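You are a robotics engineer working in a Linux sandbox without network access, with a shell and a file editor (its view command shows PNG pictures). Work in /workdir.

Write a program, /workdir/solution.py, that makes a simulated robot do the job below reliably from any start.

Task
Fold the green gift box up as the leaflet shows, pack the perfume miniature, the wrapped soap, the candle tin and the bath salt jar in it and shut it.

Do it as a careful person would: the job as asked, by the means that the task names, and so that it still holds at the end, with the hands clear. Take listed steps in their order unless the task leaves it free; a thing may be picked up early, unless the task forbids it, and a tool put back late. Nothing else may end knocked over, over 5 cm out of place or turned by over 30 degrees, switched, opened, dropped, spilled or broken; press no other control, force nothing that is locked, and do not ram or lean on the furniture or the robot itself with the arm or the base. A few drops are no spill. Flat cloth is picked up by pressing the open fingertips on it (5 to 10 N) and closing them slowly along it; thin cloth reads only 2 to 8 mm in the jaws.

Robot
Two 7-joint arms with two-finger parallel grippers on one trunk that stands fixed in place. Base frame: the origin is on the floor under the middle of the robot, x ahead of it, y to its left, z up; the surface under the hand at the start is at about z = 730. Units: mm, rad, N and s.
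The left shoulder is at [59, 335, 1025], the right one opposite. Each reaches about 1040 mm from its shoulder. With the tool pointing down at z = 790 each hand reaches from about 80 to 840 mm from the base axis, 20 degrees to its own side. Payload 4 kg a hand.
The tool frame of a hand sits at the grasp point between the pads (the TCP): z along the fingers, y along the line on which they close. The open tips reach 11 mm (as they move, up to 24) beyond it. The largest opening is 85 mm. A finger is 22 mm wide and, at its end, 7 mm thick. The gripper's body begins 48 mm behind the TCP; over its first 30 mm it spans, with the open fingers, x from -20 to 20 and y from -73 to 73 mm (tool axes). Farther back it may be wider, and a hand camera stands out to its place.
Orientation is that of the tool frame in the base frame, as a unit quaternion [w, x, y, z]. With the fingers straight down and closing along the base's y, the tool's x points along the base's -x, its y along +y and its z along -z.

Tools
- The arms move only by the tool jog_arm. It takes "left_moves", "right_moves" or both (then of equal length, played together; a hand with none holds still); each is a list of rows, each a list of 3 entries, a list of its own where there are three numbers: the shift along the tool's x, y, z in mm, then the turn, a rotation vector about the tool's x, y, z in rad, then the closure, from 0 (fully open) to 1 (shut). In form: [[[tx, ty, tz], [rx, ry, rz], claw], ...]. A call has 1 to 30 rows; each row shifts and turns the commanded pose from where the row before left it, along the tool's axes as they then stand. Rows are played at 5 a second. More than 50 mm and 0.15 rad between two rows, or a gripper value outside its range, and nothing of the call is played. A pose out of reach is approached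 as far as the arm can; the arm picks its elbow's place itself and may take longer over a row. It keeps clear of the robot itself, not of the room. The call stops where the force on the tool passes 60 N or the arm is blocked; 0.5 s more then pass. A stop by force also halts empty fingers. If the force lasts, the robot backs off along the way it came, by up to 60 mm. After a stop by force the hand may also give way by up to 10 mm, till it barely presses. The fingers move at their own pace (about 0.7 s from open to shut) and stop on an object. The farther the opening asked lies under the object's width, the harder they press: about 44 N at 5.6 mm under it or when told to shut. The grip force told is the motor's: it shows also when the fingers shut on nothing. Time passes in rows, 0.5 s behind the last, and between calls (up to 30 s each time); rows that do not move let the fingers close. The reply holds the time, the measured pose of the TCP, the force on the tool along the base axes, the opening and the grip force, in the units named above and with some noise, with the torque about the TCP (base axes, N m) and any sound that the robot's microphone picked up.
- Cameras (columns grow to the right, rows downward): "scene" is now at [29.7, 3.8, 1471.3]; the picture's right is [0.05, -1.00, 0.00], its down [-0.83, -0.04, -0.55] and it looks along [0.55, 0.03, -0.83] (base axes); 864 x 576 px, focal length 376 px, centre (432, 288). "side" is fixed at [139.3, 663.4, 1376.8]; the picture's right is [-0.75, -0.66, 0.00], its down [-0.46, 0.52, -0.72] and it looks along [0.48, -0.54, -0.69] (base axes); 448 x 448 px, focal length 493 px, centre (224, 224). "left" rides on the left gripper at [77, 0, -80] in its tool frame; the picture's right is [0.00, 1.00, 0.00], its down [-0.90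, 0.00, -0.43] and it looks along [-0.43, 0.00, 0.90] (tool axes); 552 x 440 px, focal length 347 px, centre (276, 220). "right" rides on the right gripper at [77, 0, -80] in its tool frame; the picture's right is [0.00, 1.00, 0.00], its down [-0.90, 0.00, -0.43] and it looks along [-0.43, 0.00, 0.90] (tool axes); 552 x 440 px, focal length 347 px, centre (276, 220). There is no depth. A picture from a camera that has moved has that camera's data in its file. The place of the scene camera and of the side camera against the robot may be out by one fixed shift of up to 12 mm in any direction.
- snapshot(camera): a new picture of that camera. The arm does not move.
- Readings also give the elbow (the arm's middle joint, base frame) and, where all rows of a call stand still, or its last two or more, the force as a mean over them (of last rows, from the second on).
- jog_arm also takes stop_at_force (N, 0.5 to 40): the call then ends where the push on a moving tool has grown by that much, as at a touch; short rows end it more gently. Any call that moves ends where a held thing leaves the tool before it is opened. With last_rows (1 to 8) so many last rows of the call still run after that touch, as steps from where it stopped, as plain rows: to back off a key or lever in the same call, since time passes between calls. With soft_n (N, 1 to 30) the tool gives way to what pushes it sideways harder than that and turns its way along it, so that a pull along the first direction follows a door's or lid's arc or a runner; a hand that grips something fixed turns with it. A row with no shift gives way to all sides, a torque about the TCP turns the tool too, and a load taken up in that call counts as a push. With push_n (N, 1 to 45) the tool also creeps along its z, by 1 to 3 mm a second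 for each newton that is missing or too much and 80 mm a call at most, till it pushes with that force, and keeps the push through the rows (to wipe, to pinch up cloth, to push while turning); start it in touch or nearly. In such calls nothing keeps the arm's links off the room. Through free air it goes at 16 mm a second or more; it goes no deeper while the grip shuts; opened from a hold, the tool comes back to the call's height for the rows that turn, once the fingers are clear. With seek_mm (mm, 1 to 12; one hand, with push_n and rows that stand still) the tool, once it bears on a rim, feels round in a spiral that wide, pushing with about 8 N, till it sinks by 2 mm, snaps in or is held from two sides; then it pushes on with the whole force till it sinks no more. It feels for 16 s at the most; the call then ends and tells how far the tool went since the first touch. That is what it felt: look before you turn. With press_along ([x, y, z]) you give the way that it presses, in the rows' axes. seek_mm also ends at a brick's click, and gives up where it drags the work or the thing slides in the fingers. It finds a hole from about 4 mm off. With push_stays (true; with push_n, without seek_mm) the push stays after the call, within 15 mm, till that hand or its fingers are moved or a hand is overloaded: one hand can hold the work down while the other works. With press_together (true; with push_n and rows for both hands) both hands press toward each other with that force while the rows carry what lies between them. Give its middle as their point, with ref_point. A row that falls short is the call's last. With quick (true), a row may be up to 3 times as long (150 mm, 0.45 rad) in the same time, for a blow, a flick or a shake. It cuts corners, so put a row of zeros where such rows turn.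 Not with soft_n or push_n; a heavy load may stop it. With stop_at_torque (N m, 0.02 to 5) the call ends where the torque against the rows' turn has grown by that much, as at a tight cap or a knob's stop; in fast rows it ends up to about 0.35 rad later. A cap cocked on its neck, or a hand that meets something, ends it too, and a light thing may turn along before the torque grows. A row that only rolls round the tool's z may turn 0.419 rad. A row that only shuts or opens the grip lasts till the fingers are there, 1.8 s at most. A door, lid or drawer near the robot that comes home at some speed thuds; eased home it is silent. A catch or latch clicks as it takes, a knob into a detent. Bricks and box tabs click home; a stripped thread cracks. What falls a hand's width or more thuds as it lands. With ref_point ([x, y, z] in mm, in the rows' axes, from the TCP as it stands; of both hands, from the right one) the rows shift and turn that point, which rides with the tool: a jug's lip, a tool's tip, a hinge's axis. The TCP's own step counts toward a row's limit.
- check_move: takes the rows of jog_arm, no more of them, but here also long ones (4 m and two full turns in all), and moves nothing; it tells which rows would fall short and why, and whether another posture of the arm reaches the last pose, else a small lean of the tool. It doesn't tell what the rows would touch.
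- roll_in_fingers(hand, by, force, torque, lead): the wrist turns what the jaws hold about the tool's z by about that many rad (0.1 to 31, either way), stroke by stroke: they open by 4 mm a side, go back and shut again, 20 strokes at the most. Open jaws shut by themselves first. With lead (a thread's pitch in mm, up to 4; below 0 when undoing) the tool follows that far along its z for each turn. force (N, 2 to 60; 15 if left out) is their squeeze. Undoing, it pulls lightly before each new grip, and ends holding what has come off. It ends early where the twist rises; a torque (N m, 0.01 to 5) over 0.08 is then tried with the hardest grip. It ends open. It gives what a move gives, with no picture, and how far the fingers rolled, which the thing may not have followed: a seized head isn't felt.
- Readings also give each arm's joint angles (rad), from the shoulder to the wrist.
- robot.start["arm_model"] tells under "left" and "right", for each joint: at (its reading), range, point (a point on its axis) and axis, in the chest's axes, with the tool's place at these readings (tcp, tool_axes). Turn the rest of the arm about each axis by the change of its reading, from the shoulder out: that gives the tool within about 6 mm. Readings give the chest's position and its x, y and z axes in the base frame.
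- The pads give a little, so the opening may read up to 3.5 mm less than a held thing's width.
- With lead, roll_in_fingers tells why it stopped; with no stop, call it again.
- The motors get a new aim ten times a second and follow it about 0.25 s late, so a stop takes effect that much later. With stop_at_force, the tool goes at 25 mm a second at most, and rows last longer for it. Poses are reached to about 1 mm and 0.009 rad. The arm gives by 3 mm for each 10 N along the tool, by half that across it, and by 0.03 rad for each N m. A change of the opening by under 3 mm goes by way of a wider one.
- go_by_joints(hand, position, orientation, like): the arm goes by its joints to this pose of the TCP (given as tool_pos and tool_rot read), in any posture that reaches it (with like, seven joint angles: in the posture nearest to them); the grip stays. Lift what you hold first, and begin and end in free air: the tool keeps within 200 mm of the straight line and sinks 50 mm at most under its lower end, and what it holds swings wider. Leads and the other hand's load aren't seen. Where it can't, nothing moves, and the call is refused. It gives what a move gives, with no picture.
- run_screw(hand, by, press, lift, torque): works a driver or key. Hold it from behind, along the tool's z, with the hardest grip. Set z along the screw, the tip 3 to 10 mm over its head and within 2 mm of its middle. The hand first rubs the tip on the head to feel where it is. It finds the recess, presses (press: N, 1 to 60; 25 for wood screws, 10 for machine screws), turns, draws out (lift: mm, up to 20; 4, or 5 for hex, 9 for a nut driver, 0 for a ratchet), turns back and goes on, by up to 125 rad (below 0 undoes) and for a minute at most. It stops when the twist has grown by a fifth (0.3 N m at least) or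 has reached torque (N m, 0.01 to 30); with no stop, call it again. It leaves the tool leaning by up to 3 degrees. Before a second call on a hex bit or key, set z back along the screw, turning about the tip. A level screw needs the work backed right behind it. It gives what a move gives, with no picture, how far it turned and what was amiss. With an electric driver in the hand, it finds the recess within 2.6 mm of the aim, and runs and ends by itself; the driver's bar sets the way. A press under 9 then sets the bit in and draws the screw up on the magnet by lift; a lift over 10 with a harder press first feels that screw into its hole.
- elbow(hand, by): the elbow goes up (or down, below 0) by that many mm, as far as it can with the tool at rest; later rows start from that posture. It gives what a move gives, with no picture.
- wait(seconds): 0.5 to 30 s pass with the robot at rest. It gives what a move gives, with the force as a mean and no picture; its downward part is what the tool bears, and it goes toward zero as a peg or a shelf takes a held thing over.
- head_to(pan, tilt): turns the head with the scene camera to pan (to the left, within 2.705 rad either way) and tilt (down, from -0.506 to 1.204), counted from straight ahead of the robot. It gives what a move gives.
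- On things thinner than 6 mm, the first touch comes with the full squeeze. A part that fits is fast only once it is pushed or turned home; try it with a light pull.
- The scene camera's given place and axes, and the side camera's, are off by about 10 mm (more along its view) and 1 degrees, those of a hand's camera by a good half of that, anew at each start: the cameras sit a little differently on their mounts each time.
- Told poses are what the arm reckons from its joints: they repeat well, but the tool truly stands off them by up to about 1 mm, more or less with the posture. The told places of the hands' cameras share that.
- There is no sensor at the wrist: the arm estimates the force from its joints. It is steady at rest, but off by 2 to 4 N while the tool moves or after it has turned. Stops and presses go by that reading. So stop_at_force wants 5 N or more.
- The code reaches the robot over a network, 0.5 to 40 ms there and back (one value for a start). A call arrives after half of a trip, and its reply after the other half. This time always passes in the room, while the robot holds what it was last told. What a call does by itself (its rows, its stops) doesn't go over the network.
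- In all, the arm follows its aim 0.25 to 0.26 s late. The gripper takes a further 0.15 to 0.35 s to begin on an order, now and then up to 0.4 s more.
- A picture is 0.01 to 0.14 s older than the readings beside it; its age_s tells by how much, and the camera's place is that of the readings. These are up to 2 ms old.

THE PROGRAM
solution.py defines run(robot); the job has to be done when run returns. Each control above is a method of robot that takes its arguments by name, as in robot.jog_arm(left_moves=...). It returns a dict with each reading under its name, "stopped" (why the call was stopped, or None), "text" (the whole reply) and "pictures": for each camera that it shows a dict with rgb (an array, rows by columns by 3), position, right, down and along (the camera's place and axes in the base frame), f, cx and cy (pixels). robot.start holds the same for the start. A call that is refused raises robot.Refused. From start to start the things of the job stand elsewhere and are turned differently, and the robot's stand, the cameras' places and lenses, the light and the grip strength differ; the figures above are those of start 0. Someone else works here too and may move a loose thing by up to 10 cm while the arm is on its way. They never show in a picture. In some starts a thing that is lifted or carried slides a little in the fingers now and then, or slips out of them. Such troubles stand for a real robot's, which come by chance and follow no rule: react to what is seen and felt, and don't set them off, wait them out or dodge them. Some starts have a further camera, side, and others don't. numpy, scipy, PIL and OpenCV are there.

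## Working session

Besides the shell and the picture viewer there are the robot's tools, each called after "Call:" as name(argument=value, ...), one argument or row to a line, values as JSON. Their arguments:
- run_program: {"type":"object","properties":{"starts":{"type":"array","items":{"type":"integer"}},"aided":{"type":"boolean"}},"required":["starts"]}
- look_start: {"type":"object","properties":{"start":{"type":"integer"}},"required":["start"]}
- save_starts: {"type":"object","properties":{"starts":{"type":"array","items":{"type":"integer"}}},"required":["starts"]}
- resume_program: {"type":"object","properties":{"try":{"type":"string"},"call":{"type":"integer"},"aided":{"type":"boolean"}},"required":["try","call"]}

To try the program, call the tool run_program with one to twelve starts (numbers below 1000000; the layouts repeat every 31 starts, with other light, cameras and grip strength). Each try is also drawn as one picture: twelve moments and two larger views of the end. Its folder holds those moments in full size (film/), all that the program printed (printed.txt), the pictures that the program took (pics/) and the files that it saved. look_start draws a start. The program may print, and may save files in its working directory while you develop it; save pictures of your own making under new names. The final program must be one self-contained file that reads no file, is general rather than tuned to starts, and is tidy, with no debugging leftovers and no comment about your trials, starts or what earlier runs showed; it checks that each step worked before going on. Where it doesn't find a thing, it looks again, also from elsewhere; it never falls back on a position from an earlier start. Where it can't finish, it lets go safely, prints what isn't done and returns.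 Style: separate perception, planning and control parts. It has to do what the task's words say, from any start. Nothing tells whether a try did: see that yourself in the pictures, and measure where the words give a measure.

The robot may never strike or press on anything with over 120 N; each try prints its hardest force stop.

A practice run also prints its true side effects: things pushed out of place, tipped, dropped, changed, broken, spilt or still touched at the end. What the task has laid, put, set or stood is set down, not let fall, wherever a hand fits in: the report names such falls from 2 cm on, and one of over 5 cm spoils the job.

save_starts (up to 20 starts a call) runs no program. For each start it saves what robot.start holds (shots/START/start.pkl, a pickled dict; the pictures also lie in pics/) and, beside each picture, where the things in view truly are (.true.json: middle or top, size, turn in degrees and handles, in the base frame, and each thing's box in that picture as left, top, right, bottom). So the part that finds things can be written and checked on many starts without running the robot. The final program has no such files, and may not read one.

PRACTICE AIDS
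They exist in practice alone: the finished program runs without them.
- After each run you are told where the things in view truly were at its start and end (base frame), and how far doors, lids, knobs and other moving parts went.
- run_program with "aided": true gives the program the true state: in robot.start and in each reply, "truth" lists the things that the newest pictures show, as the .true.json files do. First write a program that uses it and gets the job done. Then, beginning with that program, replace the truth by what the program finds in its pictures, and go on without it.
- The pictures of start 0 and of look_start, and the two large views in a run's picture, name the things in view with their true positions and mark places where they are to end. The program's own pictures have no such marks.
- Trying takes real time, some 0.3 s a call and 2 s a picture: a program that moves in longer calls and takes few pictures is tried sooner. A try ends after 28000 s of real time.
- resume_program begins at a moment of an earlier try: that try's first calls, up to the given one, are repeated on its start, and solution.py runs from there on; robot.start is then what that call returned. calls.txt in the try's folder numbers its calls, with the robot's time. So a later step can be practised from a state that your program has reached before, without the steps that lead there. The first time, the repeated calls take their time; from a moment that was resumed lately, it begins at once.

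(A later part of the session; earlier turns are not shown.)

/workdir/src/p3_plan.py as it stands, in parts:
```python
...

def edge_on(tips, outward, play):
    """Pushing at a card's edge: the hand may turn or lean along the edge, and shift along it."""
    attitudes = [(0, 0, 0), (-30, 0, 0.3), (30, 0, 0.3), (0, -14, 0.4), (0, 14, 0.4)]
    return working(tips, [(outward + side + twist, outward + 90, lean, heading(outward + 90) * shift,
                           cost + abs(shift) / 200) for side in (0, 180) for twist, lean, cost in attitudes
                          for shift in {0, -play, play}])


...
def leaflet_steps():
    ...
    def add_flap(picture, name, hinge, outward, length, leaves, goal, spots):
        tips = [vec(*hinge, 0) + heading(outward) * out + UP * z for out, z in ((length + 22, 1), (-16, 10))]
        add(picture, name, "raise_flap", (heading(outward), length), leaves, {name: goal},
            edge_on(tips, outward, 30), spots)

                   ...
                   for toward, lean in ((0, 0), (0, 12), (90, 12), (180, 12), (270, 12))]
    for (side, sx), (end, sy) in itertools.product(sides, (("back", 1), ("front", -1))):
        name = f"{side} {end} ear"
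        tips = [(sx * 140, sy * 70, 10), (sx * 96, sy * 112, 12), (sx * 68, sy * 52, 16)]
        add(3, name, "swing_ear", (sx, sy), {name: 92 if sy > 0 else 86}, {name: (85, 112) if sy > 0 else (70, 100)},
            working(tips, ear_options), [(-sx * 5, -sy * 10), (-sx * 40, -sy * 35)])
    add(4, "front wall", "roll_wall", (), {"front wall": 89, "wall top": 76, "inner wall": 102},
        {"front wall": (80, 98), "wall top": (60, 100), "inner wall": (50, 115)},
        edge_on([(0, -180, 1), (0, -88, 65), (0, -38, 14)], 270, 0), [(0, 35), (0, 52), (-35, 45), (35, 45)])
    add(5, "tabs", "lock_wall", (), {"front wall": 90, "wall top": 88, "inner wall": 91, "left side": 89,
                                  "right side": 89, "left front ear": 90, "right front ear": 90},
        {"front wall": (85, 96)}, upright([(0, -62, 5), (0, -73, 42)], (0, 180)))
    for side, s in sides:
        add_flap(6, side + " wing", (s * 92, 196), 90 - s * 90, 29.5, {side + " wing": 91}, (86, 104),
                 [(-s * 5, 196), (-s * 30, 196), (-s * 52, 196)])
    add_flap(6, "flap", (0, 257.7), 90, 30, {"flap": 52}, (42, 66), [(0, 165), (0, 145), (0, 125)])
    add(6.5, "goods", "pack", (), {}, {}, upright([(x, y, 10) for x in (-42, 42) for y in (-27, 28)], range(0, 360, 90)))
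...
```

```bash
cd /workdir && cat dev/t4.py && python3 - <<'E'
p=open('src/p3_plan.py').read()
p=p.replace('''def edge_on(tips, outward, play):
    """Pushing at a card's edge: the hand may turn or lean along the edge, and shift along it."""
    attitudes = [(0, 0, 0), (-30, 0, 0.3), (30, 0, 0.3), (0, -14, 0.4), (0, 14, 0.4)]
''','''def edge_on(tips, outward, play, most_twist):
    """Pushing at a card's edge: the hand may turn or lean along the edge, and shift along it."""
    attitudes = [(0, 0, 0), (-most_twist, 0, 0.3), (most_twist, 0, 0.3), (0, -14, 0.4), (0, 14, 0.4)]
''')
p=p.replace("edge_on(tips, outward, 30), spots)","edge_on(tips, outward, 30, 30), spots)").replace("(0, -38, 14)], 270, 0)","(0, -40, 4)], 270, 0, 8)")
open('src/p3_plan.py','w').write(p)
E
time python3 dev/t4.py 2>&1 | cut -c1-200
```

```text
exec(open('/workdir/dev/pt.py').read())
R=json.load(open('/workdir/dev/rooms.json')); t=time.time(); S=leaflet_steps()
ims=[]
for s in (map(int,sys.argv[1:]) if len(sys.argv)>1 else range(31)):
    T=R[str(s)]; room=Room(); pose=np.array(T['box'],float); t=time.time()
    room.add('board',Block(np.array(T['board']),(170,200,36))); room.add('leaflet',Block(np.array(T['leaflet']),LEAFLET,LEAFLET_SLOPE)); room.note_table(np.array(T['table']))
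    todo=list(S); ang={}; line='%2d %s'%(s,pose.astype(int).tolist()); P=[(pose,{})]
    while todo:
        pick=lambda:min(((x.stance(room,pose),x) for x in due(todo)),key=lambda z:z[0].cost)
        st,x=pick()
        if st.cost>1.4 and ang:
            gain,hand,grip,way=slide_route(room,pose,ang,todo)
            if gain>0.7: pose=way[-1]; line+=' >%s%s'%(hand[0],pose.astype(int).tolist()); st,x=pick(); P.append((pose,dict(ang)))
        line+=' %s%.1f'%(st.worker[0],st.cost)+('(%s)'%x.name if st.cost>2 else ''); todo.remove(x); ang.update(x.leaves)
    print(line.replace(', ',','),'%.0fs'%(time.time()-t),flush=True)
    im=np.full((225,250,3),255,np.uint8); px=lambda p:np.stack([(650-p[...,1])/5,(1200-p[...,0])/5],-1).astype(np.int32)
    for b in room.blocks.values(): cv2.fillPoly(im,[px(b.corners()[[0,1,3,2]])],(150,120,90))
    cv2.polylines(im,[px(room.table[ConvexHull(room.table[:,:2]).vertices])],True,(200,200,200))
    for (p,a),col in zip(P,[(255,0,0),(0,170,0),(0,0,255),(0,0,0),(255,0,255),(0,200,200)]):
        for q in px(BLANK.edges(p,a)[BLANK.is_cut]): cv2.circle(im,tuple(q),0,col)
    cv2.putText(im,str(s),(2,14),0,.5,(0,0,0)); ims.append(im)
sheet(ims,7)
 0 [542,140,79] l0.2 >l[522,180,59] r0.5 l0.2 r0.3 l0.4 r0.5 l0.8 l0.0 r0.6 r0.7 l0.8 l0.2 >l[542,180,9] l0.5 13s
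 1 [487,192,47] l0.3 r0.5 l0.2 r0.3 r0.3 l0.4 r0.7 l0.0 r0.7 l0.8 >r[527,52,-3] l0.3 r0.2 l0.5 6s
 2 [658,52,102] l0.4 r0.6 r0.2 l0.5 l0.7 >r[578,12,12] r0.3 r0.4 r0.0 l0.3 l0.4 r0.7 r0.3 l0.2 11s
 3 [609,97,-39] l0.8 r0.9 l0.3 r0.4 r0.4 l1.1 >l[449,77,-69] r0.9 r0.0 l0.4 r0.7 l0.9 r0.0 >r[629,37,11] l0.4 6s
 4 [428,234,-113] l0.6 r0.7 l0.3 r0.3 r0.3 l0.6 r0.7 r0.3 l0.3 r0.8 l1.2 >r[448,54,-13] r0.0 l0.7 1s
 5 [359,200,-92] r0.5 l0.7 l0.4 r0.5 r0.5 r1.4 >l[499,320,-182] l0.4 l0.1 l0.3 r0.4 r0.5 l0.6 >l[499,220,-352] l0.4 7s
 6 [395,207,-26] l0.5 r0.6 l0.2 r0.2 r0.3 >r[415,67,-26] l0.7 r1.1 r0.0 l0.4 l0.5 r0.6 r0.0 l1.3 8s
 7 [610,54,-125] l0.4 r0.6 l0.2 r0.4 r0.4 l1.0 >l[650,-106,15] r0.4 r0.0 l0.4 r0.6 l1.0 r0.4 l1.0 1s
 8 [600,75,-109] l0.2 r0.5 l0.2 r0.4 r0.5 l0.6 r1.2 l0.0 >l[540,55,-119] r0.9 l1.1 >r[660,-45,51] r0.8 r1.0 >r[540,55,-129] r53.7(lid) 3s
 9 [568,151,-90] l0.2 r0.4 l0.2 r0.3 l0.4 r0.9 r1.3 l0.0 l1.3 >l[568,-9,10] l0.3 l0.4 r0.1 l0.2 8s
10 [514,169,-16] l0.5 r0.6 r0.2 l0.4 r0.5 l0.7 r1.1 l0.0 l0.6 >l[494,69,14] l0.3 r0.5 r0.1 l1.1 11s
11 [513,201,-7] l0.4 r0.6 l0.1 r0.2 l0.7 r1.0 r1.0 l0.0 l0.7 >r[573,101,23] l0.3 r1.0 l0.0 l0.6 15s
12 [619,81,-37] l0.9 r1.0 l0.3 r0.3 r0.4 l1.3 >l[579,21,13] r0.4 r0.0 l0.3 l0.4 r0.8 l0.2 l0.2 8s
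13 [645,67,-10] r0.9 >l[545,187,-150] r0.6 l0.2 r0.3 l0.5 r0.6 l0.8 l0.0 r0.6 l1.1 r1.2 l0.0 r1.0 4s
14 [582,-10,-111] l0.3 r0.4 l0.1 r0.3 r0.4 l0.7 >l[582,-10,9] r0.4 r0.0 l0.3 l0.4 r0.7 r0.3 l0.1 9s
15 [449,257,-65] r0.6 l0.7 r0.2 l0.4 l0.4 l1.4 r1.1 r0.1 l1.1 >l[509,17,5] l0.3 r0.5 r0.0 l0.6 16s
16 [611,226,-41] l1.0 >l[511,166,-131] r0.9 l0.2 l0.3 r0.3 r0.3 l0.8 l0.2 l0.8 r0.9 r1.1 l0.5 >l[631,66,9] l0.4 6s
17 [625,83,-148] l0.8 r0.9 l0.3 l0.4 r0.4 >l[645,-37,12] l0.5 r0.4 r0.1 l0.4 r0.8 l1.0 r0.8 l0.3 4s
18 [613,75,-128] l0.5 r0.7 l0.2 r0.4 r0.5 l1.0 l1.3 l0.0 >r[553,-65,2] l0.3 r0.5 l0.5 r0.2 l0.1 11s
19 [603,121,-31] r0.9 r1.4 r0.3 l0.4 r0.5 l0.8 >l[563,21,-1] r0.3 r0.0 l0.3 l0.7 r0.9 l0.1 l0.1 8s
20 [616,8,-25] l1.0 r1.3 r0.3 l0.4 r0.5 >r[636,-72,45] l0.4 r0.8 r0.2 l0.5 r0.7 r0.9 r0.4 >r[616,-72,5] l0.3 5s
21 [603,-65,-56] r0.3 l0.6 r0.2 l0.4 l0.4 r0.8 >r[603,-105,14] r0.4 r0.0 l0.4 r0.6 l0.7 r0.1 l0.4 7s
22 [383,244,-58] r0.4 l1.1 r0.2 l0.4 l0.4 r0.7 >l[523,144,2] r0.5 l0.0 l0.5 l0.5 r1.4 l0.2 l0.5 10s
23 [401,235,4] l0.3 r0.5 r0.2 l0.3 r0.7 r0.9 r0.8 r0.0 l0.8 l0.9 >r[481,35,4] r0.5 r0.0 l0.8 10s
24 [626,190,-21] r1.0 >l[526,210,-131] r0.9 l0.2 l0.2 r0.4 r0.5 l0.7 l0.2 l0.9 r1.0 r1.3 l0.1 >l[646,70,-1] l0.4 5s
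25 [523,9,-81] l0.2 r0.3 l0.2 r0.3 l0.4 >l[503,-11,-101] r0.6 r0.9 l0.0 r0.6 l0.7 >l[583,29,-171] r0.3 r0.5 r0.1 2s
26 [436,199,41] l0.4 r0.5 l0.3 r0.3 r0.3 l0.4 r0.6 l0.1 r0.9 l0.9 >r[536,99,1] l0.4 l0.0 l0.5 8s
27 [458,185,-18] r0.4 l0.4 l0.1 r0.2 r0.3 l0.8 >l[518,345,172] l0.4 l0.0 r0.3 l0.3 r0.8 l0.2 >l[538,205,2] l0.4 7s
28 [552,28,-107] l0.3 r0.4 l0.2 r0.3 l0.6 >l[592,-52,3] r0.6 r0.3 r0.0 l0.3 r0.7 l0.8 r0.1 l0.1 5s
29 [502,196,-57] r0.6 l0.7 r0.1 l0.3 l0.5 r0.5 >l[542,296,-187] l0.4 l0.0 r0.4 l0.4 r0.5 l0.1 >l[582,76,-357] l0.1 10s
30 [513,194,-35] r0.6 l0.7 l0.2 r0.3 r0.4 l0.5 >l[593,-6,15] r0.4 r0.0 l0.4 l0.4 r0.6 r0.3 l0.2 15s
real	4m3.934s
user	3m50.672s
sys	0m16.962s
```

```bash
cd /workdir && ls -la . src dev && wc -l src/* && cat src/p0*.py src/p1*.py
```

```text
.:
total 124
drwxr-xr-x  9 agent agent  4096 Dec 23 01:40 .
drwxr-xr-x 22 root  root   4096 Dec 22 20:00 ..
drwxr-xr-x  2 agent agent  4096 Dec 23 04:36 dev
drwxr-xr-x  2 agent agent  4096 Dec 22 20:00 pics
drwxr-xr-x 68 agent agent  4096 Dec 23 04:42 runs
drwxr-xr-x 33 agent agent  4096 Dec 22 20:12 shots
-rw-r--r--  1 agent agent 88818 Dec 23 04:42 solution.py
drwxr-xr-x  2 agent agent  4096 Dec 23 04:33 src
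drwxr-xr-x  3 agent agent  4096 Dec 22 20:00 start0
drwxr-xr-x  2 agent agent  4096 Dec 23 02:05 v

dev:
total 260
drwxr-xr-x 2 agent agent  4096 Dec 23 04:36 .
drwxr-xr-x 9 agent agent  4096 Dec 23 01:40 ..
-rw-r--r-- 1 agent agent   904 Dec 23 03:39 build.py
-rw-r--r-- 1 agent agent   730 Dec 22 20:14 e1.py
-rw-r--r-- 1 agent agent  1224 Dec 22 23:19 e10.py
-rw-r--r-- 1 agent agent  1278 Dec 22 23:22 e11.py
-rw-r--r-- 1 agent agent   809 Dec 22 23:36 e12.py
-rw-r--r-- 1 agent agent  1112 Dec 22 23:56 e13.py
-rw-r--r-- 1 agent agent   993 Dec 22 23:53 e14.py
-rw-r--r-- 1 agent agent  2297 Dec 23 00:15 e15.py
-rw-r--r-- 1 agent agent  2112 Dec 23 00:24 e16.py
-rw-r--r-- 1 agent agent  1136 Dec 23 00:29 e17.py
-rw-r--r-- 1 agent agent  1610 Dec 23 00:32 e18.py
-rw-r--r-- 1 agent agent  2159 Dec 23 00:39 e19.py
-rw-r--r-- 1 agent agent  1435 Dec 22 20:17 e2.py
-rw-r--r-- 1 agent agent  1040 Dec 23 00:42 e20.py
-rw-r--r-- 1 agent agent  2797 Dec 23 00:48 e21.py
-rw-r--r-- 1 agent agent  2002 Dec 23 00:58 e22.py
-rw-r--r-- 1 agent agent  2678 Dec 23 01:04 e23.py
-rw-r--r-- 1 agent agent  3307 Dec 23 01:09 e24.py
-rw-r--r-- 1 agent agent  3292 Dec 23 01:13 e25.py
-rw-r--r-- 1 agent agent  3572 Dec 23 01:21 e26.py
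-rw-r--r-- 1 agent agent  2458 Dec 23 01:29 e27.py
-rw-r--r-- 1 agent agent   242 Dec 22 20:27 e3.py
-rw-r--r-- 1 agent agent  1264 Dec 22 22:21 e4.py
-rw-r--r-- 1 agent agent  1779 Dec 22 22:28 e5.py
-rw-r--r-- 1 agent agent   683 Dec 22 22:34 e6.py
-rw-r--r-- 1 agent agent  1105 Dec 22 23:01 e7.py
-rw-r--r-- 1 agent agent  1042 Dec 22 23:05 e8.py
-rw-r--r-- 1 agent agent   775 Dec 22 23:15 e9.py
-rw-r--r-- 1 agent agent  1340 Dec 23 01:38 fitc.py
-rw-r--r-- 1 agent agent  1271 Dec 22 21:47 kin.py
-rw-r--r-- 1 agent agent  8454 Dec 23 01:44 lay.json
-rw-r--r-- 1 agent agent   660 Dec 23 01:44 lay.py
-rw-r--r-- 1 agent agent  5594 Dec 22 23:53 lib0.py
-rwxr-xr-x 1 agent agent   126 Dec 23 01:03 log.sh
-rwxr-xr-x 1 agent agent   159 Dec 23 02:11 logs.sh
-rw-r--r-- 1 agent agent   632 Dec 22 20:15 mont.py
-rw-r--r-- 1 agent agent   188 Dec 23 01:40 mosaic.py
-rw-r--r-- 1 agent agent  8426 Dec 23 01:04 ops.py
-rw-r--r-- 1 agent agent  1724 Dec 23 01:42 pt.py
-rw-r--r-- 1 agent agent  1051 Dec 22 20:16 rect.py
-rw-r--r-- 1 agent agent 17493 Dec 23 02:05 rooms.json
-rwxr-xr-x 1 agent agent   157 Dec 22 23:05 show.sh
-rw-r--r-- 1 agent agent  1547 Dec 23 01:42 t1.py
-rw-r--r-- 1 agent agent   845 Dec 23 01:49 t2.py
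-rw-r--r-- 1 agent agent  1307 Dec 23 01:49 t3.py
-rw-r--r-- 1 agent agent  1639 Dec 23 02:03 t4.py
-rw-r--r-- 1 agent agent  1520 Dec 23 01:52 t5.py
-rw-r--r-- 1 agent agent  1245 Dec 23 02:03 t6.py
-rw-r--r-- 1 agent agent  1336 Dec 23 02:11 t7.py
-rw-r--r-- 1 agent agent   368 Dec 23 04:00 t8.py
-rw-r--r-- 1 agent agent   820 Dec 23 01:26 tops.py
-rw-r--r-- 1 agent agent  7816 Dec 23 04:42 wrap.py
-rw-r--r-- 1 agent agent     8 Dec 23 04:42 x1.py

src:
total 100
drwxr-xr-x 2 agent agent  4096 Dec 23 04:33 .
drwxr-xr-x 9 agent agent  4096 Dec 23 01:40 ..
-rw-r--r-- 1 agent agent  2277 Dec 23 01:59 p0_head.py
-rw-r--r-- 1 agent agent  7242 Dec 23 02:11 p1_model.py
-rw-r--r-- 1 agent agent 16439 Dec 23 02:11 p2_percept.py
-rw-r--r-- 1 agent agent 21876 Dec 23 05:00 p3_plan.py
-rw-r--r-- 1 agent agent 19372 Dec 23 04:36 p4_control.py
-rw-r--r-- 1 agent agent 13667 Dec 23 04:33 p5_job.py
   81 src/p0_head.py
  153 src/p1_model.py
  324 src/p2_percept.py
  406 src/p3_plan.py
  393 src/p4_control.py
  298 src/p5_job.py
 1655 total
"""Fold the green gift box, pack the four goods in it and shut it.

Parts: model (the card blank and the goods), perception (cameras), planning (reach, clearance,
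where to put the box and the hands), control (arm motions) and the job (steps and their checks).
Units are mm, N and degrees unless a name says otherwise.
"""
import itertools
from dataclasses import dataclass

import cv2
import numpy as np
from scipy.sparse import csr_matrix
from scipy.sparse.csgraph import dijkstra
from scipy.spatial import ConvexHull, cKDTree
from scipy.spatial.transform import Rotation

TABLE_Z = 730.0
HANDS = ("left", "right")
UP = np.array([0.0, 0.0, 1.0])


class Trouble(Exception):
    """A step did not go as it should."""


def vec(*values):
    return np.array(values, float)


def unit(v):
    v = np.asarray(v, float)
    return v / np.maximum(np.linalg.norm(v, axis=-1, keepdims=True), 1e-9)


def turn(axis, degrees):
    return Rotation.from_rotvec(unit(axis) * np.radians(degrees)).as_matrix()


def heading(degrees):
    """Level unit vector at an angle from the x axis."""
    a = np.radians(degrees)
    return np.stack([np.cos(a), np.sin(a), np.zeros_like(a)], -1)


def bearing(v):
    v = np.asarray(v, float)
    return np.degrees(np.arctan2(v[..., 1], v[..., 0]))


def wrap(degrees, period=360.0):
    return (degrees + period / 2) % period - period / 2


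def other(hand):
    return "right" if hand == "left" else "left"


def frame(pose):
    """Origin on the table and axes of a pose (x, y, yaw), or of an array of poses."""
    pose = np.asarray(pose, float)
    x, y = heading(pose[..., 2]), heading(pose[..., 2] + 90)
    origin = np.concatenate([pose[..., :2], np.full(pose.shape[:-1] + (1,), TABLE_Z)], -1)
    return origin, np.stack([x, y, np.broadcast_to(UP, x.shape)], -1)


def to_base(pose, points):
    origin, axes = frame(pose)
    return origin + np.asarray(points, float) @ axes.T


def to_local(pose, points):
    origin, axes = frame(pose)
    return (np.asarray(points, float) - origin) @ axes


def hull_distance(outline, points):
    """How far the points lie outside the convex hull of the outline, seen from above."""
    planes = ConvexHull(outline[:, :2]).equations
    return (points[..., :2] @ planes[:, :2].T + planes[:, 2]).max(-1)


# ======================================================================================
# Model. Box frame: origin on the table under the floor's middle, +y toward the lid.
# ======================================================================================

CARD = 3.0


def _mirrored(half):
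    return list(half) + [(-x, y) for x, y in reversed(half)]


def _panels():
    """name: (parent, point on the hinge, way from the hinge into the panel, flat outline)"""
    panels = {
        "floor": (None, None, None, _mirrored([(96.5, -76.5), (96.5, 76.5)])),
        "front wall": ("floor", (0, -76.5), (0, -1), _mirrored([(98, -114.5), (98, -76.5)])),
        "wall top": ("front wall", (0, -114.5), (0, -1), _mirrored([(98, -121.5), (98, -114.5)])),
        "inner wall": ("wall top", (0, -121.5), (0, -1), _mirrored(
            [(36, -158), (37, -161), (71, -161), (72, -158), (91, -158), (94, -121.5)])),
        "back wall": ("floor", (0, 76.5), (0, 1), _mirrored([(96.5, 76.5), (96.5, 114.5)])),
        "lid": ("back wall", (0, 114.5), (0, 1), _mirrored([(92.7, 114.5), (92.7, 258.6)])),
        "flap": ("lid", (0, 257.7), (0, 1), _mirrored([(87.4, 257.7), (75.7, 288.1)])),
    }
    for name, s in (("left", -1), ("right", 1)):
        def sided(outline):
            return [(s * x, y) for x, y in outline]
        panels[name + " side"] = ("floor", (s * 96.5, 0), (s, 0), sided(
            [(96.5, -73.3), (134.8, -73.3), (134.8, 73.3), (96.5, 73.3)]))
        panels[name + " front ear"] = (name + " side", (0, -73.3), (0, -1), sided(
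            [(99.3, -73.3), (99.3, -122.5), (123, -122.5), (132.9, -103), (132.9, -73.3)]))
        panels[name + " back ear"] = (name + " side", (0, 73.3), (0, 1), sided(
            [(99.3, 73.3), (132.9, 73.3), (132.9, 99.4), (123, 118.9), (99.3, 118.9)]))
        panels[name + " wing"] = ("lid", (s * 92, 0), (s, 0), sided(
            [(92, 120.8), (103.3, 125.6), (112.7, 136), (122.1, 154), (122.1, 240.1), (92, 251.9)]))
    return panels


PANELS = _panels()


def panel_frames(angles):
    """For each panel the turn and shift that take flat points (z from mid-card) to the box frame."""
    frames = {}
    for name, (parent, hinge, way, _) in PANELS.items():
        if parent is None:
            frames[name] = np.eye(3), UP * CARD / 2
            continue
        rot, shift = frames[parent]
        fold = turn(np.cross(vec(*way, 0), UP), angles.get(name, 0.0))
        hinge = vec(*hinge, 0)
        frames[name] = rot @ fold, shift + rot @ (hinge - fold @ hinge)
    return frames


class Blank:
    """The flat card: which panel lies where, and points along the panels' edges."""

    NAMES = list(PANELS)
    CORNER, SCALE = vec(-140, -170), 2.0

    def __init__(self):
        self.map = np.full((940, 560), -1, np.int16)
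        for index, name in enumerate(self.NAMES):
            outline = (np.array(PANELS[name][3]) - self.CORNER) * self.SCALE - 0.5
            cv2.fillPoly(self.map, [np.round(outline * 8).astype(np.int32)], index, shift=3)
        owner, points, normals = [], [], []
        for index, name in enumerate(self.NAMES):
            outline = np.array(PANELS[name][3], float)
            following = np.roll(outline, -1, 0)
            spin = np.sign(np.sum(outline[:, 0] * following[:, 1] - outline[:, 1] * following[:, 0]))
            for a, b in zip(outline, following):
                length = np.linalg.norm(b - a)
                if length > 8:
                    for s in np.linspace(3, length - 3, int(length / 4)):
                        owner.append(index)
                        points.append([*(a + (b - a) * s / length), 0])
                        normals.append(spin * vec(b[1] - a[1], a[0] - b[0], 0) / length)
        self.owner, self.points, self.normals = np.array(owner), np.array(points), np.array(normals)
        self.is_cut = self.panel_at(self.points + self.normals * 0.9) < 0

    def panel_at(self, flat):
        col, row = np.floor((flat[..., :2] - self.CORNER) * self.SCALE).astype(int).T
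        inside = (col >= 0) & (col < self.map.shape[1]) & (row >= 0) & (row < self.map.shape[0])
        return np.where(inside, self.map[row * inside, col * inside], -1)

    def placed(self, pose, angles):
        """Turns and shifts of all panels in the base frame, in the order of NAMES."""
        origin, axes = frame(pose)
        frames = panel_frames(angles)
        return (np.array([axes @ frames[n][0] for n in self.NAMES]),
                np.array([origin + axes @ frames[n][1] for n in self.NAMES]))

    def edges(self, pose, angles):
        rots, shifts = self.placed(pose, angles)
        return np.einsum("nij,nj->ni", rots[self.owner], self.points) + shifts[self.owner]

    def first_hit(self, rots, shifts, eye, rays):
        """Distance along each ray to the nearest panel (inf where there is none)."""
        nearest = np.full(len(rays), np.inf)
        for index, (rot, shift) in enumerate(zip(rots, shifts)):
            start, way = (eye - shift) @ rot, rays @ rot
            slope = np.where(np.abs(way[:, 2]) < 1e-6, 1e-6, way[:, 2])
            for face in (-CARD / 2, CARD / 2):
                far = (face - start[2]) / slope
                hit = (far > 0) & (self.panel_at(start + way * far[:, None]) == index)
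                nearest = np.where(hit, np.minimum(nearest, far), nearest)
        return nearest


BLANK = Blank()

# Colours as ((red - green) / red, (red - blue) / red) with the table taken as neutral.
CREAM, WOOD = (0.04, 0.125), (0.15, 0.31)


@dataclass(frozen=True)
class Good:
    """One thing to pack. Its frame lies under the middle of its label, +y along its length."""
    name: str
    size: tuple     # width, length and height of the body
    label: tuple    # width and length of the cream label on top
    colour: tuple   # of the top round the label
    is_round: bool
    slot: tuple     # its place in the box


GOODS = (
    Good("perfume miniature", (40, 48, 22), (31, 27), (0.25, 0.71), False, (-42, 28)),
    Good("wrapped soap", (42, 62, 22), (32, 30), (0.29, 0.23), False, (42, 28)),
    Good("candle tin", (47, 47, 25), (40, 40), (0.0, 0.0), True, (-45, -27)),
    Good("bath salt jar", (41, 41, 26), (33, 33), (0.28, -0.3), True, (47, -27)),
)
BOARD = (170.0, 200.0, 8.0)
LEAFLET = (420.0, 193.0, 265.0)
LEAFLET_SLOPE = 0.7     # how far its face recedes for each mm of height
DRAWING_PITCH, DRAWING_ROWS = 136.0, (45.0, 117.0, 188.0)

TIP = 24.0      # shut fingertips beyond the grasp point
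WRIST = 309.5   # wrist's middle behind the grasp point
CAMERA_PLACE, CAMERA_VIEW = vec(77, 0, -80 - TIP), vec(-0.43, 0, 0.9)     # from the shut fingertips


def hand_balls(opening=0.0):
    """Balls (x, y, z, radius) in the tool frame that wrap a hand up to its wrist."""
    balls = [(0, 0, -90, 42), (0, 0, -130, 44), (0, 0, -175, 46), (0, 0, -220, 46), (0, 0, -265, 46),
             (0, 0, -WRIST, 50), (-40, 0, -103, 21)]
    for s in (-1, 1):
        balls += [(0, s * (opening / 2 + 3), 14, 11), (0, s * (opening / 2 + 3), -3, 13),
                  (0, s * (opening / 2 + 4), -24, 20), (0, s * (22 + opening / 4), -46, 22),
                  (0, s * (42 + opening / 8), -63, 22), (82, s * 24, -99, 23)]
    return np.array(balls, float)
```

```bash
cd /workdir && cat src/p2*.py
```

```text
# ======================================================================================
# Perception
# ======================================================================================

class Camera:
    """What is learnt about one camera: its colour cast and the error of its told place."""

    def __init__(self, name):
        self.name = name
        self.gains = None
        self.mount = np.zeros(6)    # shift (mm) and turn (degrees) in the camera's own axes
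        self.spread = vec(12, 12, 15, 1.2, 1.2, 1.2) if name == "scene" else vec(7, 7, 7, 0.8, 0.8, 0.8)

    def balance(self, rgb):
        """Take the white table, the largest bright area, as neutral."""
        pixels = rgb[::3, ::3].reshape(-1, 3) + 1.0
        pixels = pixels[(pixels[:, 1] < 1.4 * pixels[:, 0]) & (pixels.max(1) < 254)]
        pixels = pixels[pixels.sum(1) >= np.percentile(pixels.sum(1), 60)]
        self.gains = np.median(pixels[:, 1:2] / pixels, 0)


class View:
    """One picture, with the balls of the robot that may hide things in it."""

    def __init__(self, camera, picture, balls):
        self.camera, self.balls = camera, balls
        if camera.gains is None:
            camera.balance(picture["rgb"])
        self.rgb = (picture["rgb"] * camera.gains).astype(np.float32)
        self.told_eye = np.array(picture["position"], float)
        told = np.stack([picture["right"], picture["down"], picture["along"]], 1)
        self.told_axes = Rotation.from_matrix(told).as_matrix()
        self.f, self.centre = picture["f"], vec(picture["cx"], picture["cy"]) - 0.5
        self.size = vec(*self.rgb.shape[1::-1])
        self.green = self.rgb[..., 1] - self.rgb[..., 0]
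        self.light = self.rgb[..., 1] + self.rgb[..., 0] + 16

    def place(self, mount=None):
        mount = self.camera.mount if mount is None else mount
        return (self.told_eye + self.told_axes @ mount[:3],
                self.told_axes @ Rotation.from_rotvec(np.radians(mount[3:])).as_matrix())

    def project(self, points, mount=None):
        eye, axes = self.place(mount)
        local = (points - eye) @ axes
        return self.centre + self.f * local[..., :2] / np.maximum(local[..., 2:], 1.0)

    def rays(self, pixels):
        flat = (pixels - self.centre) / self.f
        return unit(np.concatenate([flat, np.ones_like(flat[..., :1])], -1)) @ self.place()[1].T

    def on_level(self, pixels, z):
        eye, rays = self.place()[0], self.rays(pixels)
        return eye + rays * (z - eye[2]) / np.minimum(rays[..., 2:], -1e-3)

    def shows(self, points, margin=4):
        """Whether points lie in the picture and are not hidden by the robot."""
        pixels, eye = self.project(points), self.place()[0]
        seen = np.all((pixels > margin) & (pixels < self.size - 1 - margin), -1)
        reach, rays = np.linalg.norm(points - eye, axis=-1), unit(points - eye)
        for *middle, radius in self.balls:
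            offset = middle - eye
            span = offset @ offset
            if span > (radius + 12) ** 2:
                along = rays @ offset
                seen &= (along < 0) | (along > reach) | (span - along ** 2 > (radius + 3) ** 2)
        return seen

    def sample(self, image, pixels):
        grid = pixels.reshape(-1, pixels.shape[-2], 2).astype(np.float32)
        values = cv2.remap(image, grid, None, cv2.INTER_LINEAR, borderMode=cv2.BORDER_REPLICATE)
        return values.reshape(pixels.shape[:-1] + image.shape[2:])

    def from_above(self, middle, half, step, z):
        """The picture laid on a level plane: colours, where they are valid, and each cell's place."""
        ticks = np.arange(-half, half + step / 2, step)
        x, y = np.meshgrid(middle[0] + ticks, middle[1] + ticks)
        points = np.stack([x, y, np.full_like(x, z)], -1)
        return self.sample(self.rgb, self.project(points)), self.shows(points, 0), points


def greenness(rgb):
    """About 1 on the card and 0 on everything that is not green."""
    red, green, blue = np.moveaxis(rgb, -1, 0)
    return np.clip((green - np.maximum(red, blue - 3)) / (green + 12) / 0.1 - 0.6, 0, 1)


def likeness(rgb, colour, tolerance):
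    """1 where the hue is that of the colour, falling to 0 at the tolerance."""
    red = rgb[..., :1] + 4
    miss = np.linalg.norm((rgb[..., :1] - rgb[..., 1:]) / red - colour, axis=-1)
    return np.clip(2 - 2 * miss / tolerance, 0, 1) * (rgb.max(-1) > 45)


def patch(size, yaw, step, half, is_round=False):
    """Picture (0..1) of a centred rectangle or disc."""
    ticks = np.arange(-half, half + 1) * step
    cells = np.stack([*np.meshgrid(ticks, ticks), np.zeros((len(ticks),) * 2)], -1)
    x, y = cells @ heading(yaw), cells @ heading(yaw + 90)
    outside = np.hypot(x, y) - size[0] / 2 if is_round else np.maximum(abs(x) - size[0] / 2, abs(y) - size[1] / 2)
    return np.clip(0.5 - outside / step, 0, 1)


def match(image, valid, template):
    """How well a 0..1 image fits a signed template at each cell, from -1 to 1."""
    signed = np.where(valid, 2 * image - 1, 0).astype(np.float32)
    kernel = (template / np.abs(template).sum()).astype(np.float32)
    return cv2.filter2D(signed, -1, kernel, borderType=cv2.BORDER_CONSTANT)


def best_of(yaws, scores_at, points):
    """(score, pose) of the best cell at the best yaw."""
    found = []
    for yaw in yaws:
        scores = scores_at(yaw)
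        cell = np.unravel_index(np.argmax(scores), scores.shape)
        found.append((float(scores[cell]), vec(*points[cell][:2], yaw)))
    return max(found, key=lambda f: f[0])


def find_board(view):
    """(score, pose) of the wooden board, with the goods on it counted as part of it."""
    step = 4.0
    rgb, valid, points = view.from_above(vec(600, 0), 600, step, TABLE_Z + BOARD[2])
    wood = likeness(rgb, WOOD, 0.2)
    laden = np.max([wood] + [likeness(rgb, good.colour, 0.3) for good in GOODS if any(good.colour)], 0)
    table = likeness(rgb, (0, 0), 0.15) * (rgb[..., 1] > 0.6 * np.percentile(rgb[valid][:, 1], 75))

    def scores_at(yaw):
        board = patch(BOARD, yaw, step, 42)
        around = patch(np.add(BOARD, 40), yaw, step, 42) - board
        return (match(laden, valid, board) + (match(table, valid, around) - match(wood, valid, around)) / 2) / 2
    return best_of(np.arange(0, 180, 4), scores_at, points)


def find_leaflet(view):
    """(score, pose) of the leaflet, from the grid of its green drawings."""
    green = greenness(view.rgb)
    _, _, stats, middles = cv2.connectedComponentsWithStats((green > 0.5).astype(np.uint8))
    blobs = view.on_level(middles[1:][stats[1:, cv2.CC_STAT_AREA] > 40], TABLE_Z + DRAWING_ROWS[0])

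    def on_face(columns, heights):
        return [(c * DRAWING_PITCH, z * LEAFLET_SLOPE - LEAFLET[1] / 2, z) for c in columns for z in heights]
    drawn = on_face((-1, 0, 1), DRAWING_ROWS + DRAWING_ROWS[:1])
    bare = on_face((-2, -0.5, 0.5, 2), DRAWING_ROWS) + on_face((-1, 0, 1), (-5, 80))
    found = [(0.0, None)]
    for (a, b), column in itertools.product(itertools.permutations(blobs, 2), (-0.5, 0.5)):
        if abs(np.linalg.norm(b - a) - DRAWING_PITCH) < 25:
            yaw = bearing(b - a)
            middle = (a + b) / 2 - frame((0, 0, yaw))[1] @ on_face([column], DRAWING_ROWS[:1])[0]
            pose = vec(*middle[:2], yaw)
            if to_local(pose, view.place()[0])[1] < 0:
                good, bad = (view.sample(green, view.project(to_base(pose, p))).mean() for p in (drawn, bare))
                found.append((good - bad, pose))
    return max(found, key=lambda f: f[0])


def find_table(view, seeds, blank):
    """Points of bare table: the even, neutral areas that lie among the seeds or touch the blank."""
    step = 4.0
    rgb, valid, points = view.from_above(vec(600, 100), 500, step, TABLE_Z)
    rgb = cv2.medianBlur(np.ascontiguousarray(rgb), 5)
    light = np.log(cv2.GaussianBlur(rgb.mean(-1), (0, 0), 1.0) + 1)
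    slope = np.hypot(*np.gradient(light))
    even = valid & (slope < 0.006) & (likeness(rgb, (0, 0), 0.12) > 0.5)
    even = cv2.erode(even.astype(np.uint8), np.ones((3, 3), np.uint8))
    _, labels = cv2.connectedComponents(even, connectivity=4)
    outside = hull_distance(seeds, points)
    inner = (outside < -25) & (even > 0)
    usual = np.median(light[inner])
    inner |= (hull_distance(blank, points) < 12) & (even > 0)
    chosen = np.isin(labels, labels[inner & (light > usual - 0.08)]) & (light > usual - 0.15)
    return points[chosen & (outside < 220)]


def find_good(view, good, middle, half, foot_z, step=1.0):
    """(score, pose) of a good standing on a level at foot_z, by its label and the colour round it."""
    rgb, valid, points = view.from_above(middle, half + 35, step, foot_z + good.size[2])
    cream = likeness(rgb, CREAM, 0.13)
    colour = likeness(rgb, good.colour, 0.25 if any(good.colour) else 0.13)

    def scores_at(yaw):
        label, top = (patch(size, yaw, step, int(40 / step), good.is_round) for size in (good.label, good.size))
        return (match(cream, valid, label) + match(colour * (1 - cream), valid, top - label)) / 2
    return best_of([0] if good.is_round else np.arange(0, 180, 3 * step), scores_at, points)


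def search_box(view, angles, middle, half, yaws):
    """(score, pose) of the box, roughly, by its green shape."""
    step, size = 4.0, 90
    rgb, valid, points = view.from_above(middle, half + 300, step, TABLE_Z + CARD)
    green, eye = greenness(rgb), view.place()[0]

    def scores_at(yaw):
        shape = np.zeros((2 * size + 1,) * 2, np.uint8)
        for name, rot, shift in zip(BLANK.NAMES, *BLANK.placed(vec(*middle[:2], yaw), angles)):
            corners = np.array(PANELS[name][3]) @ rot[:, :2].T + shift
            corners = eye + (corners - eye) * (TABLE_Z + CARD - eye[2]) / (corners[:, 2:] - eye[2])
            cells = (corners[:, :2] - middle[:2]) / step + size
            cv2.fillPoly(shape, [np.round(cells).astype(np.int32)], 1)
        ring = cv2.dilate(shape, np.ones((13, 13), np.uint8)) - shape
        return match(green, valid, shape / shape.sum() - ring / ring.sum())
    return best_of(yaws, scores_at, points)


class Outline:
    """The points of the model at which a view should show green end."""

    def __init__(self, view, pose, angles):
        self.view = view
        rots, shifts = BLANK.placed(pose, angles)
        eye = view.place()[0]
        rot, shift = rots[BLANK.owner], shifts[BLANK.owner]
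        middle = np.einsum("nij,nj->ni", rot, BLANK.points) + shift
        outward = np.einsum("nij,nj->ni", rot, BLANK.normals)
        facing = np.sum(unit(eye - middle) * rot[:, :, 2], 1)
        face = np.sign(facing)[:, None] * CARD / 2
        points = middle + face * rot[:, :, 2]
        pixels = view.project(points)
        along = unit(view.project(points + np.cross(outward, rot[:, :, 2])) - pixels)
        normals = along[:, ::-1] * [1, -1]
        normals *= np.sign(np.sum(normals * (view.project(points + outward) - pixels), 1))[:, None]
        reach = np.linalg.norm(points - eye, axis=1)
        rim = np.sum(normals * (view.project(middle - face * rot[:, :, 2]) - pixels), 1)
        inner = BLANK.first_hit(rots, shifts, eye, view.rays(pixels - 2 * normals))
        own = BLANK.first_hit(rots, shifts, eye, unit(points - outward - eye))
        beyond = [BLANK.first_hit(rots, shifts, eye, view.rays(pixels + (np.maximum(rim, 0)[:, None] + d) * normals))
                  for d in (2, 4)]
        open_behind = np.isinf(beyond[0]) & np.isinf(beyond[1])
        shows_rim = BLANK.is_cut & (rim > 2.0) & (beyond[0] > reach + 6)
        keep = (view.shows(points) & (np.abs(facing) > 0.12) & (own > reach - 3) & np.isfinite(inner)
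                & ((open_behind & (BLANK.is_cut | (rim < 0.3))) | shows_rim))
        self.owner, self.flat = BLANK.owner[keep], (BLANK.points + face * UP)[keep]
        self.pixels, self.normals, self.scale = pixels[keep], normals[keep], reach[keep] / view.f

    def measure(self, span):
        """Look within span (mm) across each point for the end of green; set `targets` and `found`."""
        self.found, self.targets = np.zeros(len(self.pixels), bool), self.pixels
        if not len(self.pixels):
            return self
        limit = np.maximum(span / self.scale, 1.5)
        steps = np.arange(-np.ceil(limit.max()) - 3, np.ceil(limit.max()) + 3.1, 0.5)
        line = self.pixels[:, None] + steps[None, :, None] * self.normals[:, None]
        beside = (self.normals[:, ::-1] * [1, -1])[:, None] * 1.5
        green, light = (sum(self.view.sample(image, line + k * beside) for k in (-1, 0, 1))
                        for image in (self.view.green, self.view.light))
        drop = green[:, :-4] - green[:, 4:]
        hue = green / light
        inside, outside, offsets = hue[:, :-10], hue[:, 10:], steps[5:-5]
        fit = (inside > 0.13) & (outside < 0.62 * inside) & (np.abs(offsets) <= limit[:, None])
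        merit = np.where(fit, drop[:, 3:-3] * (1 - 0.4 * (offsets / limit[:, None]) ** 2), 0)
        best = np.argmax(merit, 1)
        rows = np.arange(len(best))
        around = np.maximum(drop[rows[:, None], best[:, None] + np.arange(7)], 0)
        around = np.maximum(around - 0.4 * around[:, 3:4], 0)
        offset = offsets[best] + 0.5 * (around @ np.arange(-3, 4)) / np.maximum(around.sum(1), 1e-6)
        self.found = merit[rows, best] > 12
        self.targets = self.pixels + offset[:, None] * self.normals
        return self

    def misses(self, rots, shifts, mount=None):
        """Distances (pixels) from the found edges to the model's."""
        points = np.einsum("nij,nj->ni", rots[self.owner], self.flat) + shifts[self.owner]
        return np.sum((self.view.project(points, mount) - self.targets) * self.normals, 1)[self.found]


def fit_box(views, pose, angles, free=(), cameras=(), spans=(8, 4, 2, 1.5)):
    """Refine the pose, the hinges named in `free` and the mounts of `cameras` on the edges in the views."""
    pose, angles = np.array(pose, float), dict(angles)
    start = np.concatenate([pose, [angles.get(n, 0.0) for n in free], np.zeros(6 * len(cameras))])
    spread = np.concatenate([[40, 40, 20], np.full(len(free), 12.0)] + [c.spread for c in cameras])

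    def unpack(x):
        mounts = dict(zip(cameras, x[3 + len(free):].reshape(-1, 6)))
        return x[:3], {**angles, **dict(zip(free, x[3:]))}, mounts

    def residuals(x):
        at, folds, mounts = unpack(x)
        rots, shifts = BLANK.placed(at, folds)
        return np.concatenate([o.misses(rots, shifts, mounts.get(o.view.camera)) for o in outlines])

    x = np.concatenate([start[:3 + len(free)]] + [c.mount for c in cameras])
    for span in spans:
        outlines = [Outline(view, pose, angles).measure(span) for view in views]
        width = np.concatenate([np.maximum(span / 3 / o.scale[o.found], 0.5) for o in outlines])
        if len(width) < 20:
            break
        miss = residuals(x)
        slopes = np.stack([(residuals(x + step) - miss) / 0.02 for step in np.eye(len(x)) * 0.02], 1)
        change = np.zeros(len(x))
        for _ in range(8):
            weight = 1 / (1 + ((miss + slopes @ change) / width) ** 2) / 2
            normal = slopes.T @ (slopes * weight[:, None]) + np.diag(spread ** -2.0)
            change = -np.linalg.solve(normal, slopes.T @ (weight * miss) + (x - start) / spread ** 2)
        x = x + change
        pose, angles, mounts = unpack(x)
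        for camera, mount in mounts.items():
            camera.mount = mount
    return pose, angles, [Outline(view, pose, angles).measure(1.5) for view in views]


def agreement(outlines, panels=None):
    """How many of the expected edge points were found, and how many were expected."""
    wanted = [BLANK.NAMES.index(n) for n in panels or BLANK.NAMES]
    found = np.concatenate([o.found[np.isin(o.owner, wanted)] for o in outlines])
    return int(found.sum()), len(found)




class Box:
    """What is known of the box: its pose and the angles of its hinges."""

    def __init__(self):
        self.pose, self.angles = None, {}

    def height(self):
        return BLANK.edges(self.pose, self.angles)[:, 2].max() - TABLE_Z

    def track(self, views, moved=()):
        """Follow the box in new views; the hinges named in `moved` may now stand at any angle."""
        self.pose, _, outlines = fit_box(views, self.pose, self.angles, spans=(10, 6, 3, 2, 1.5))
        found, expected = agreement(outlines)
        return found > 0.4 * expected
```

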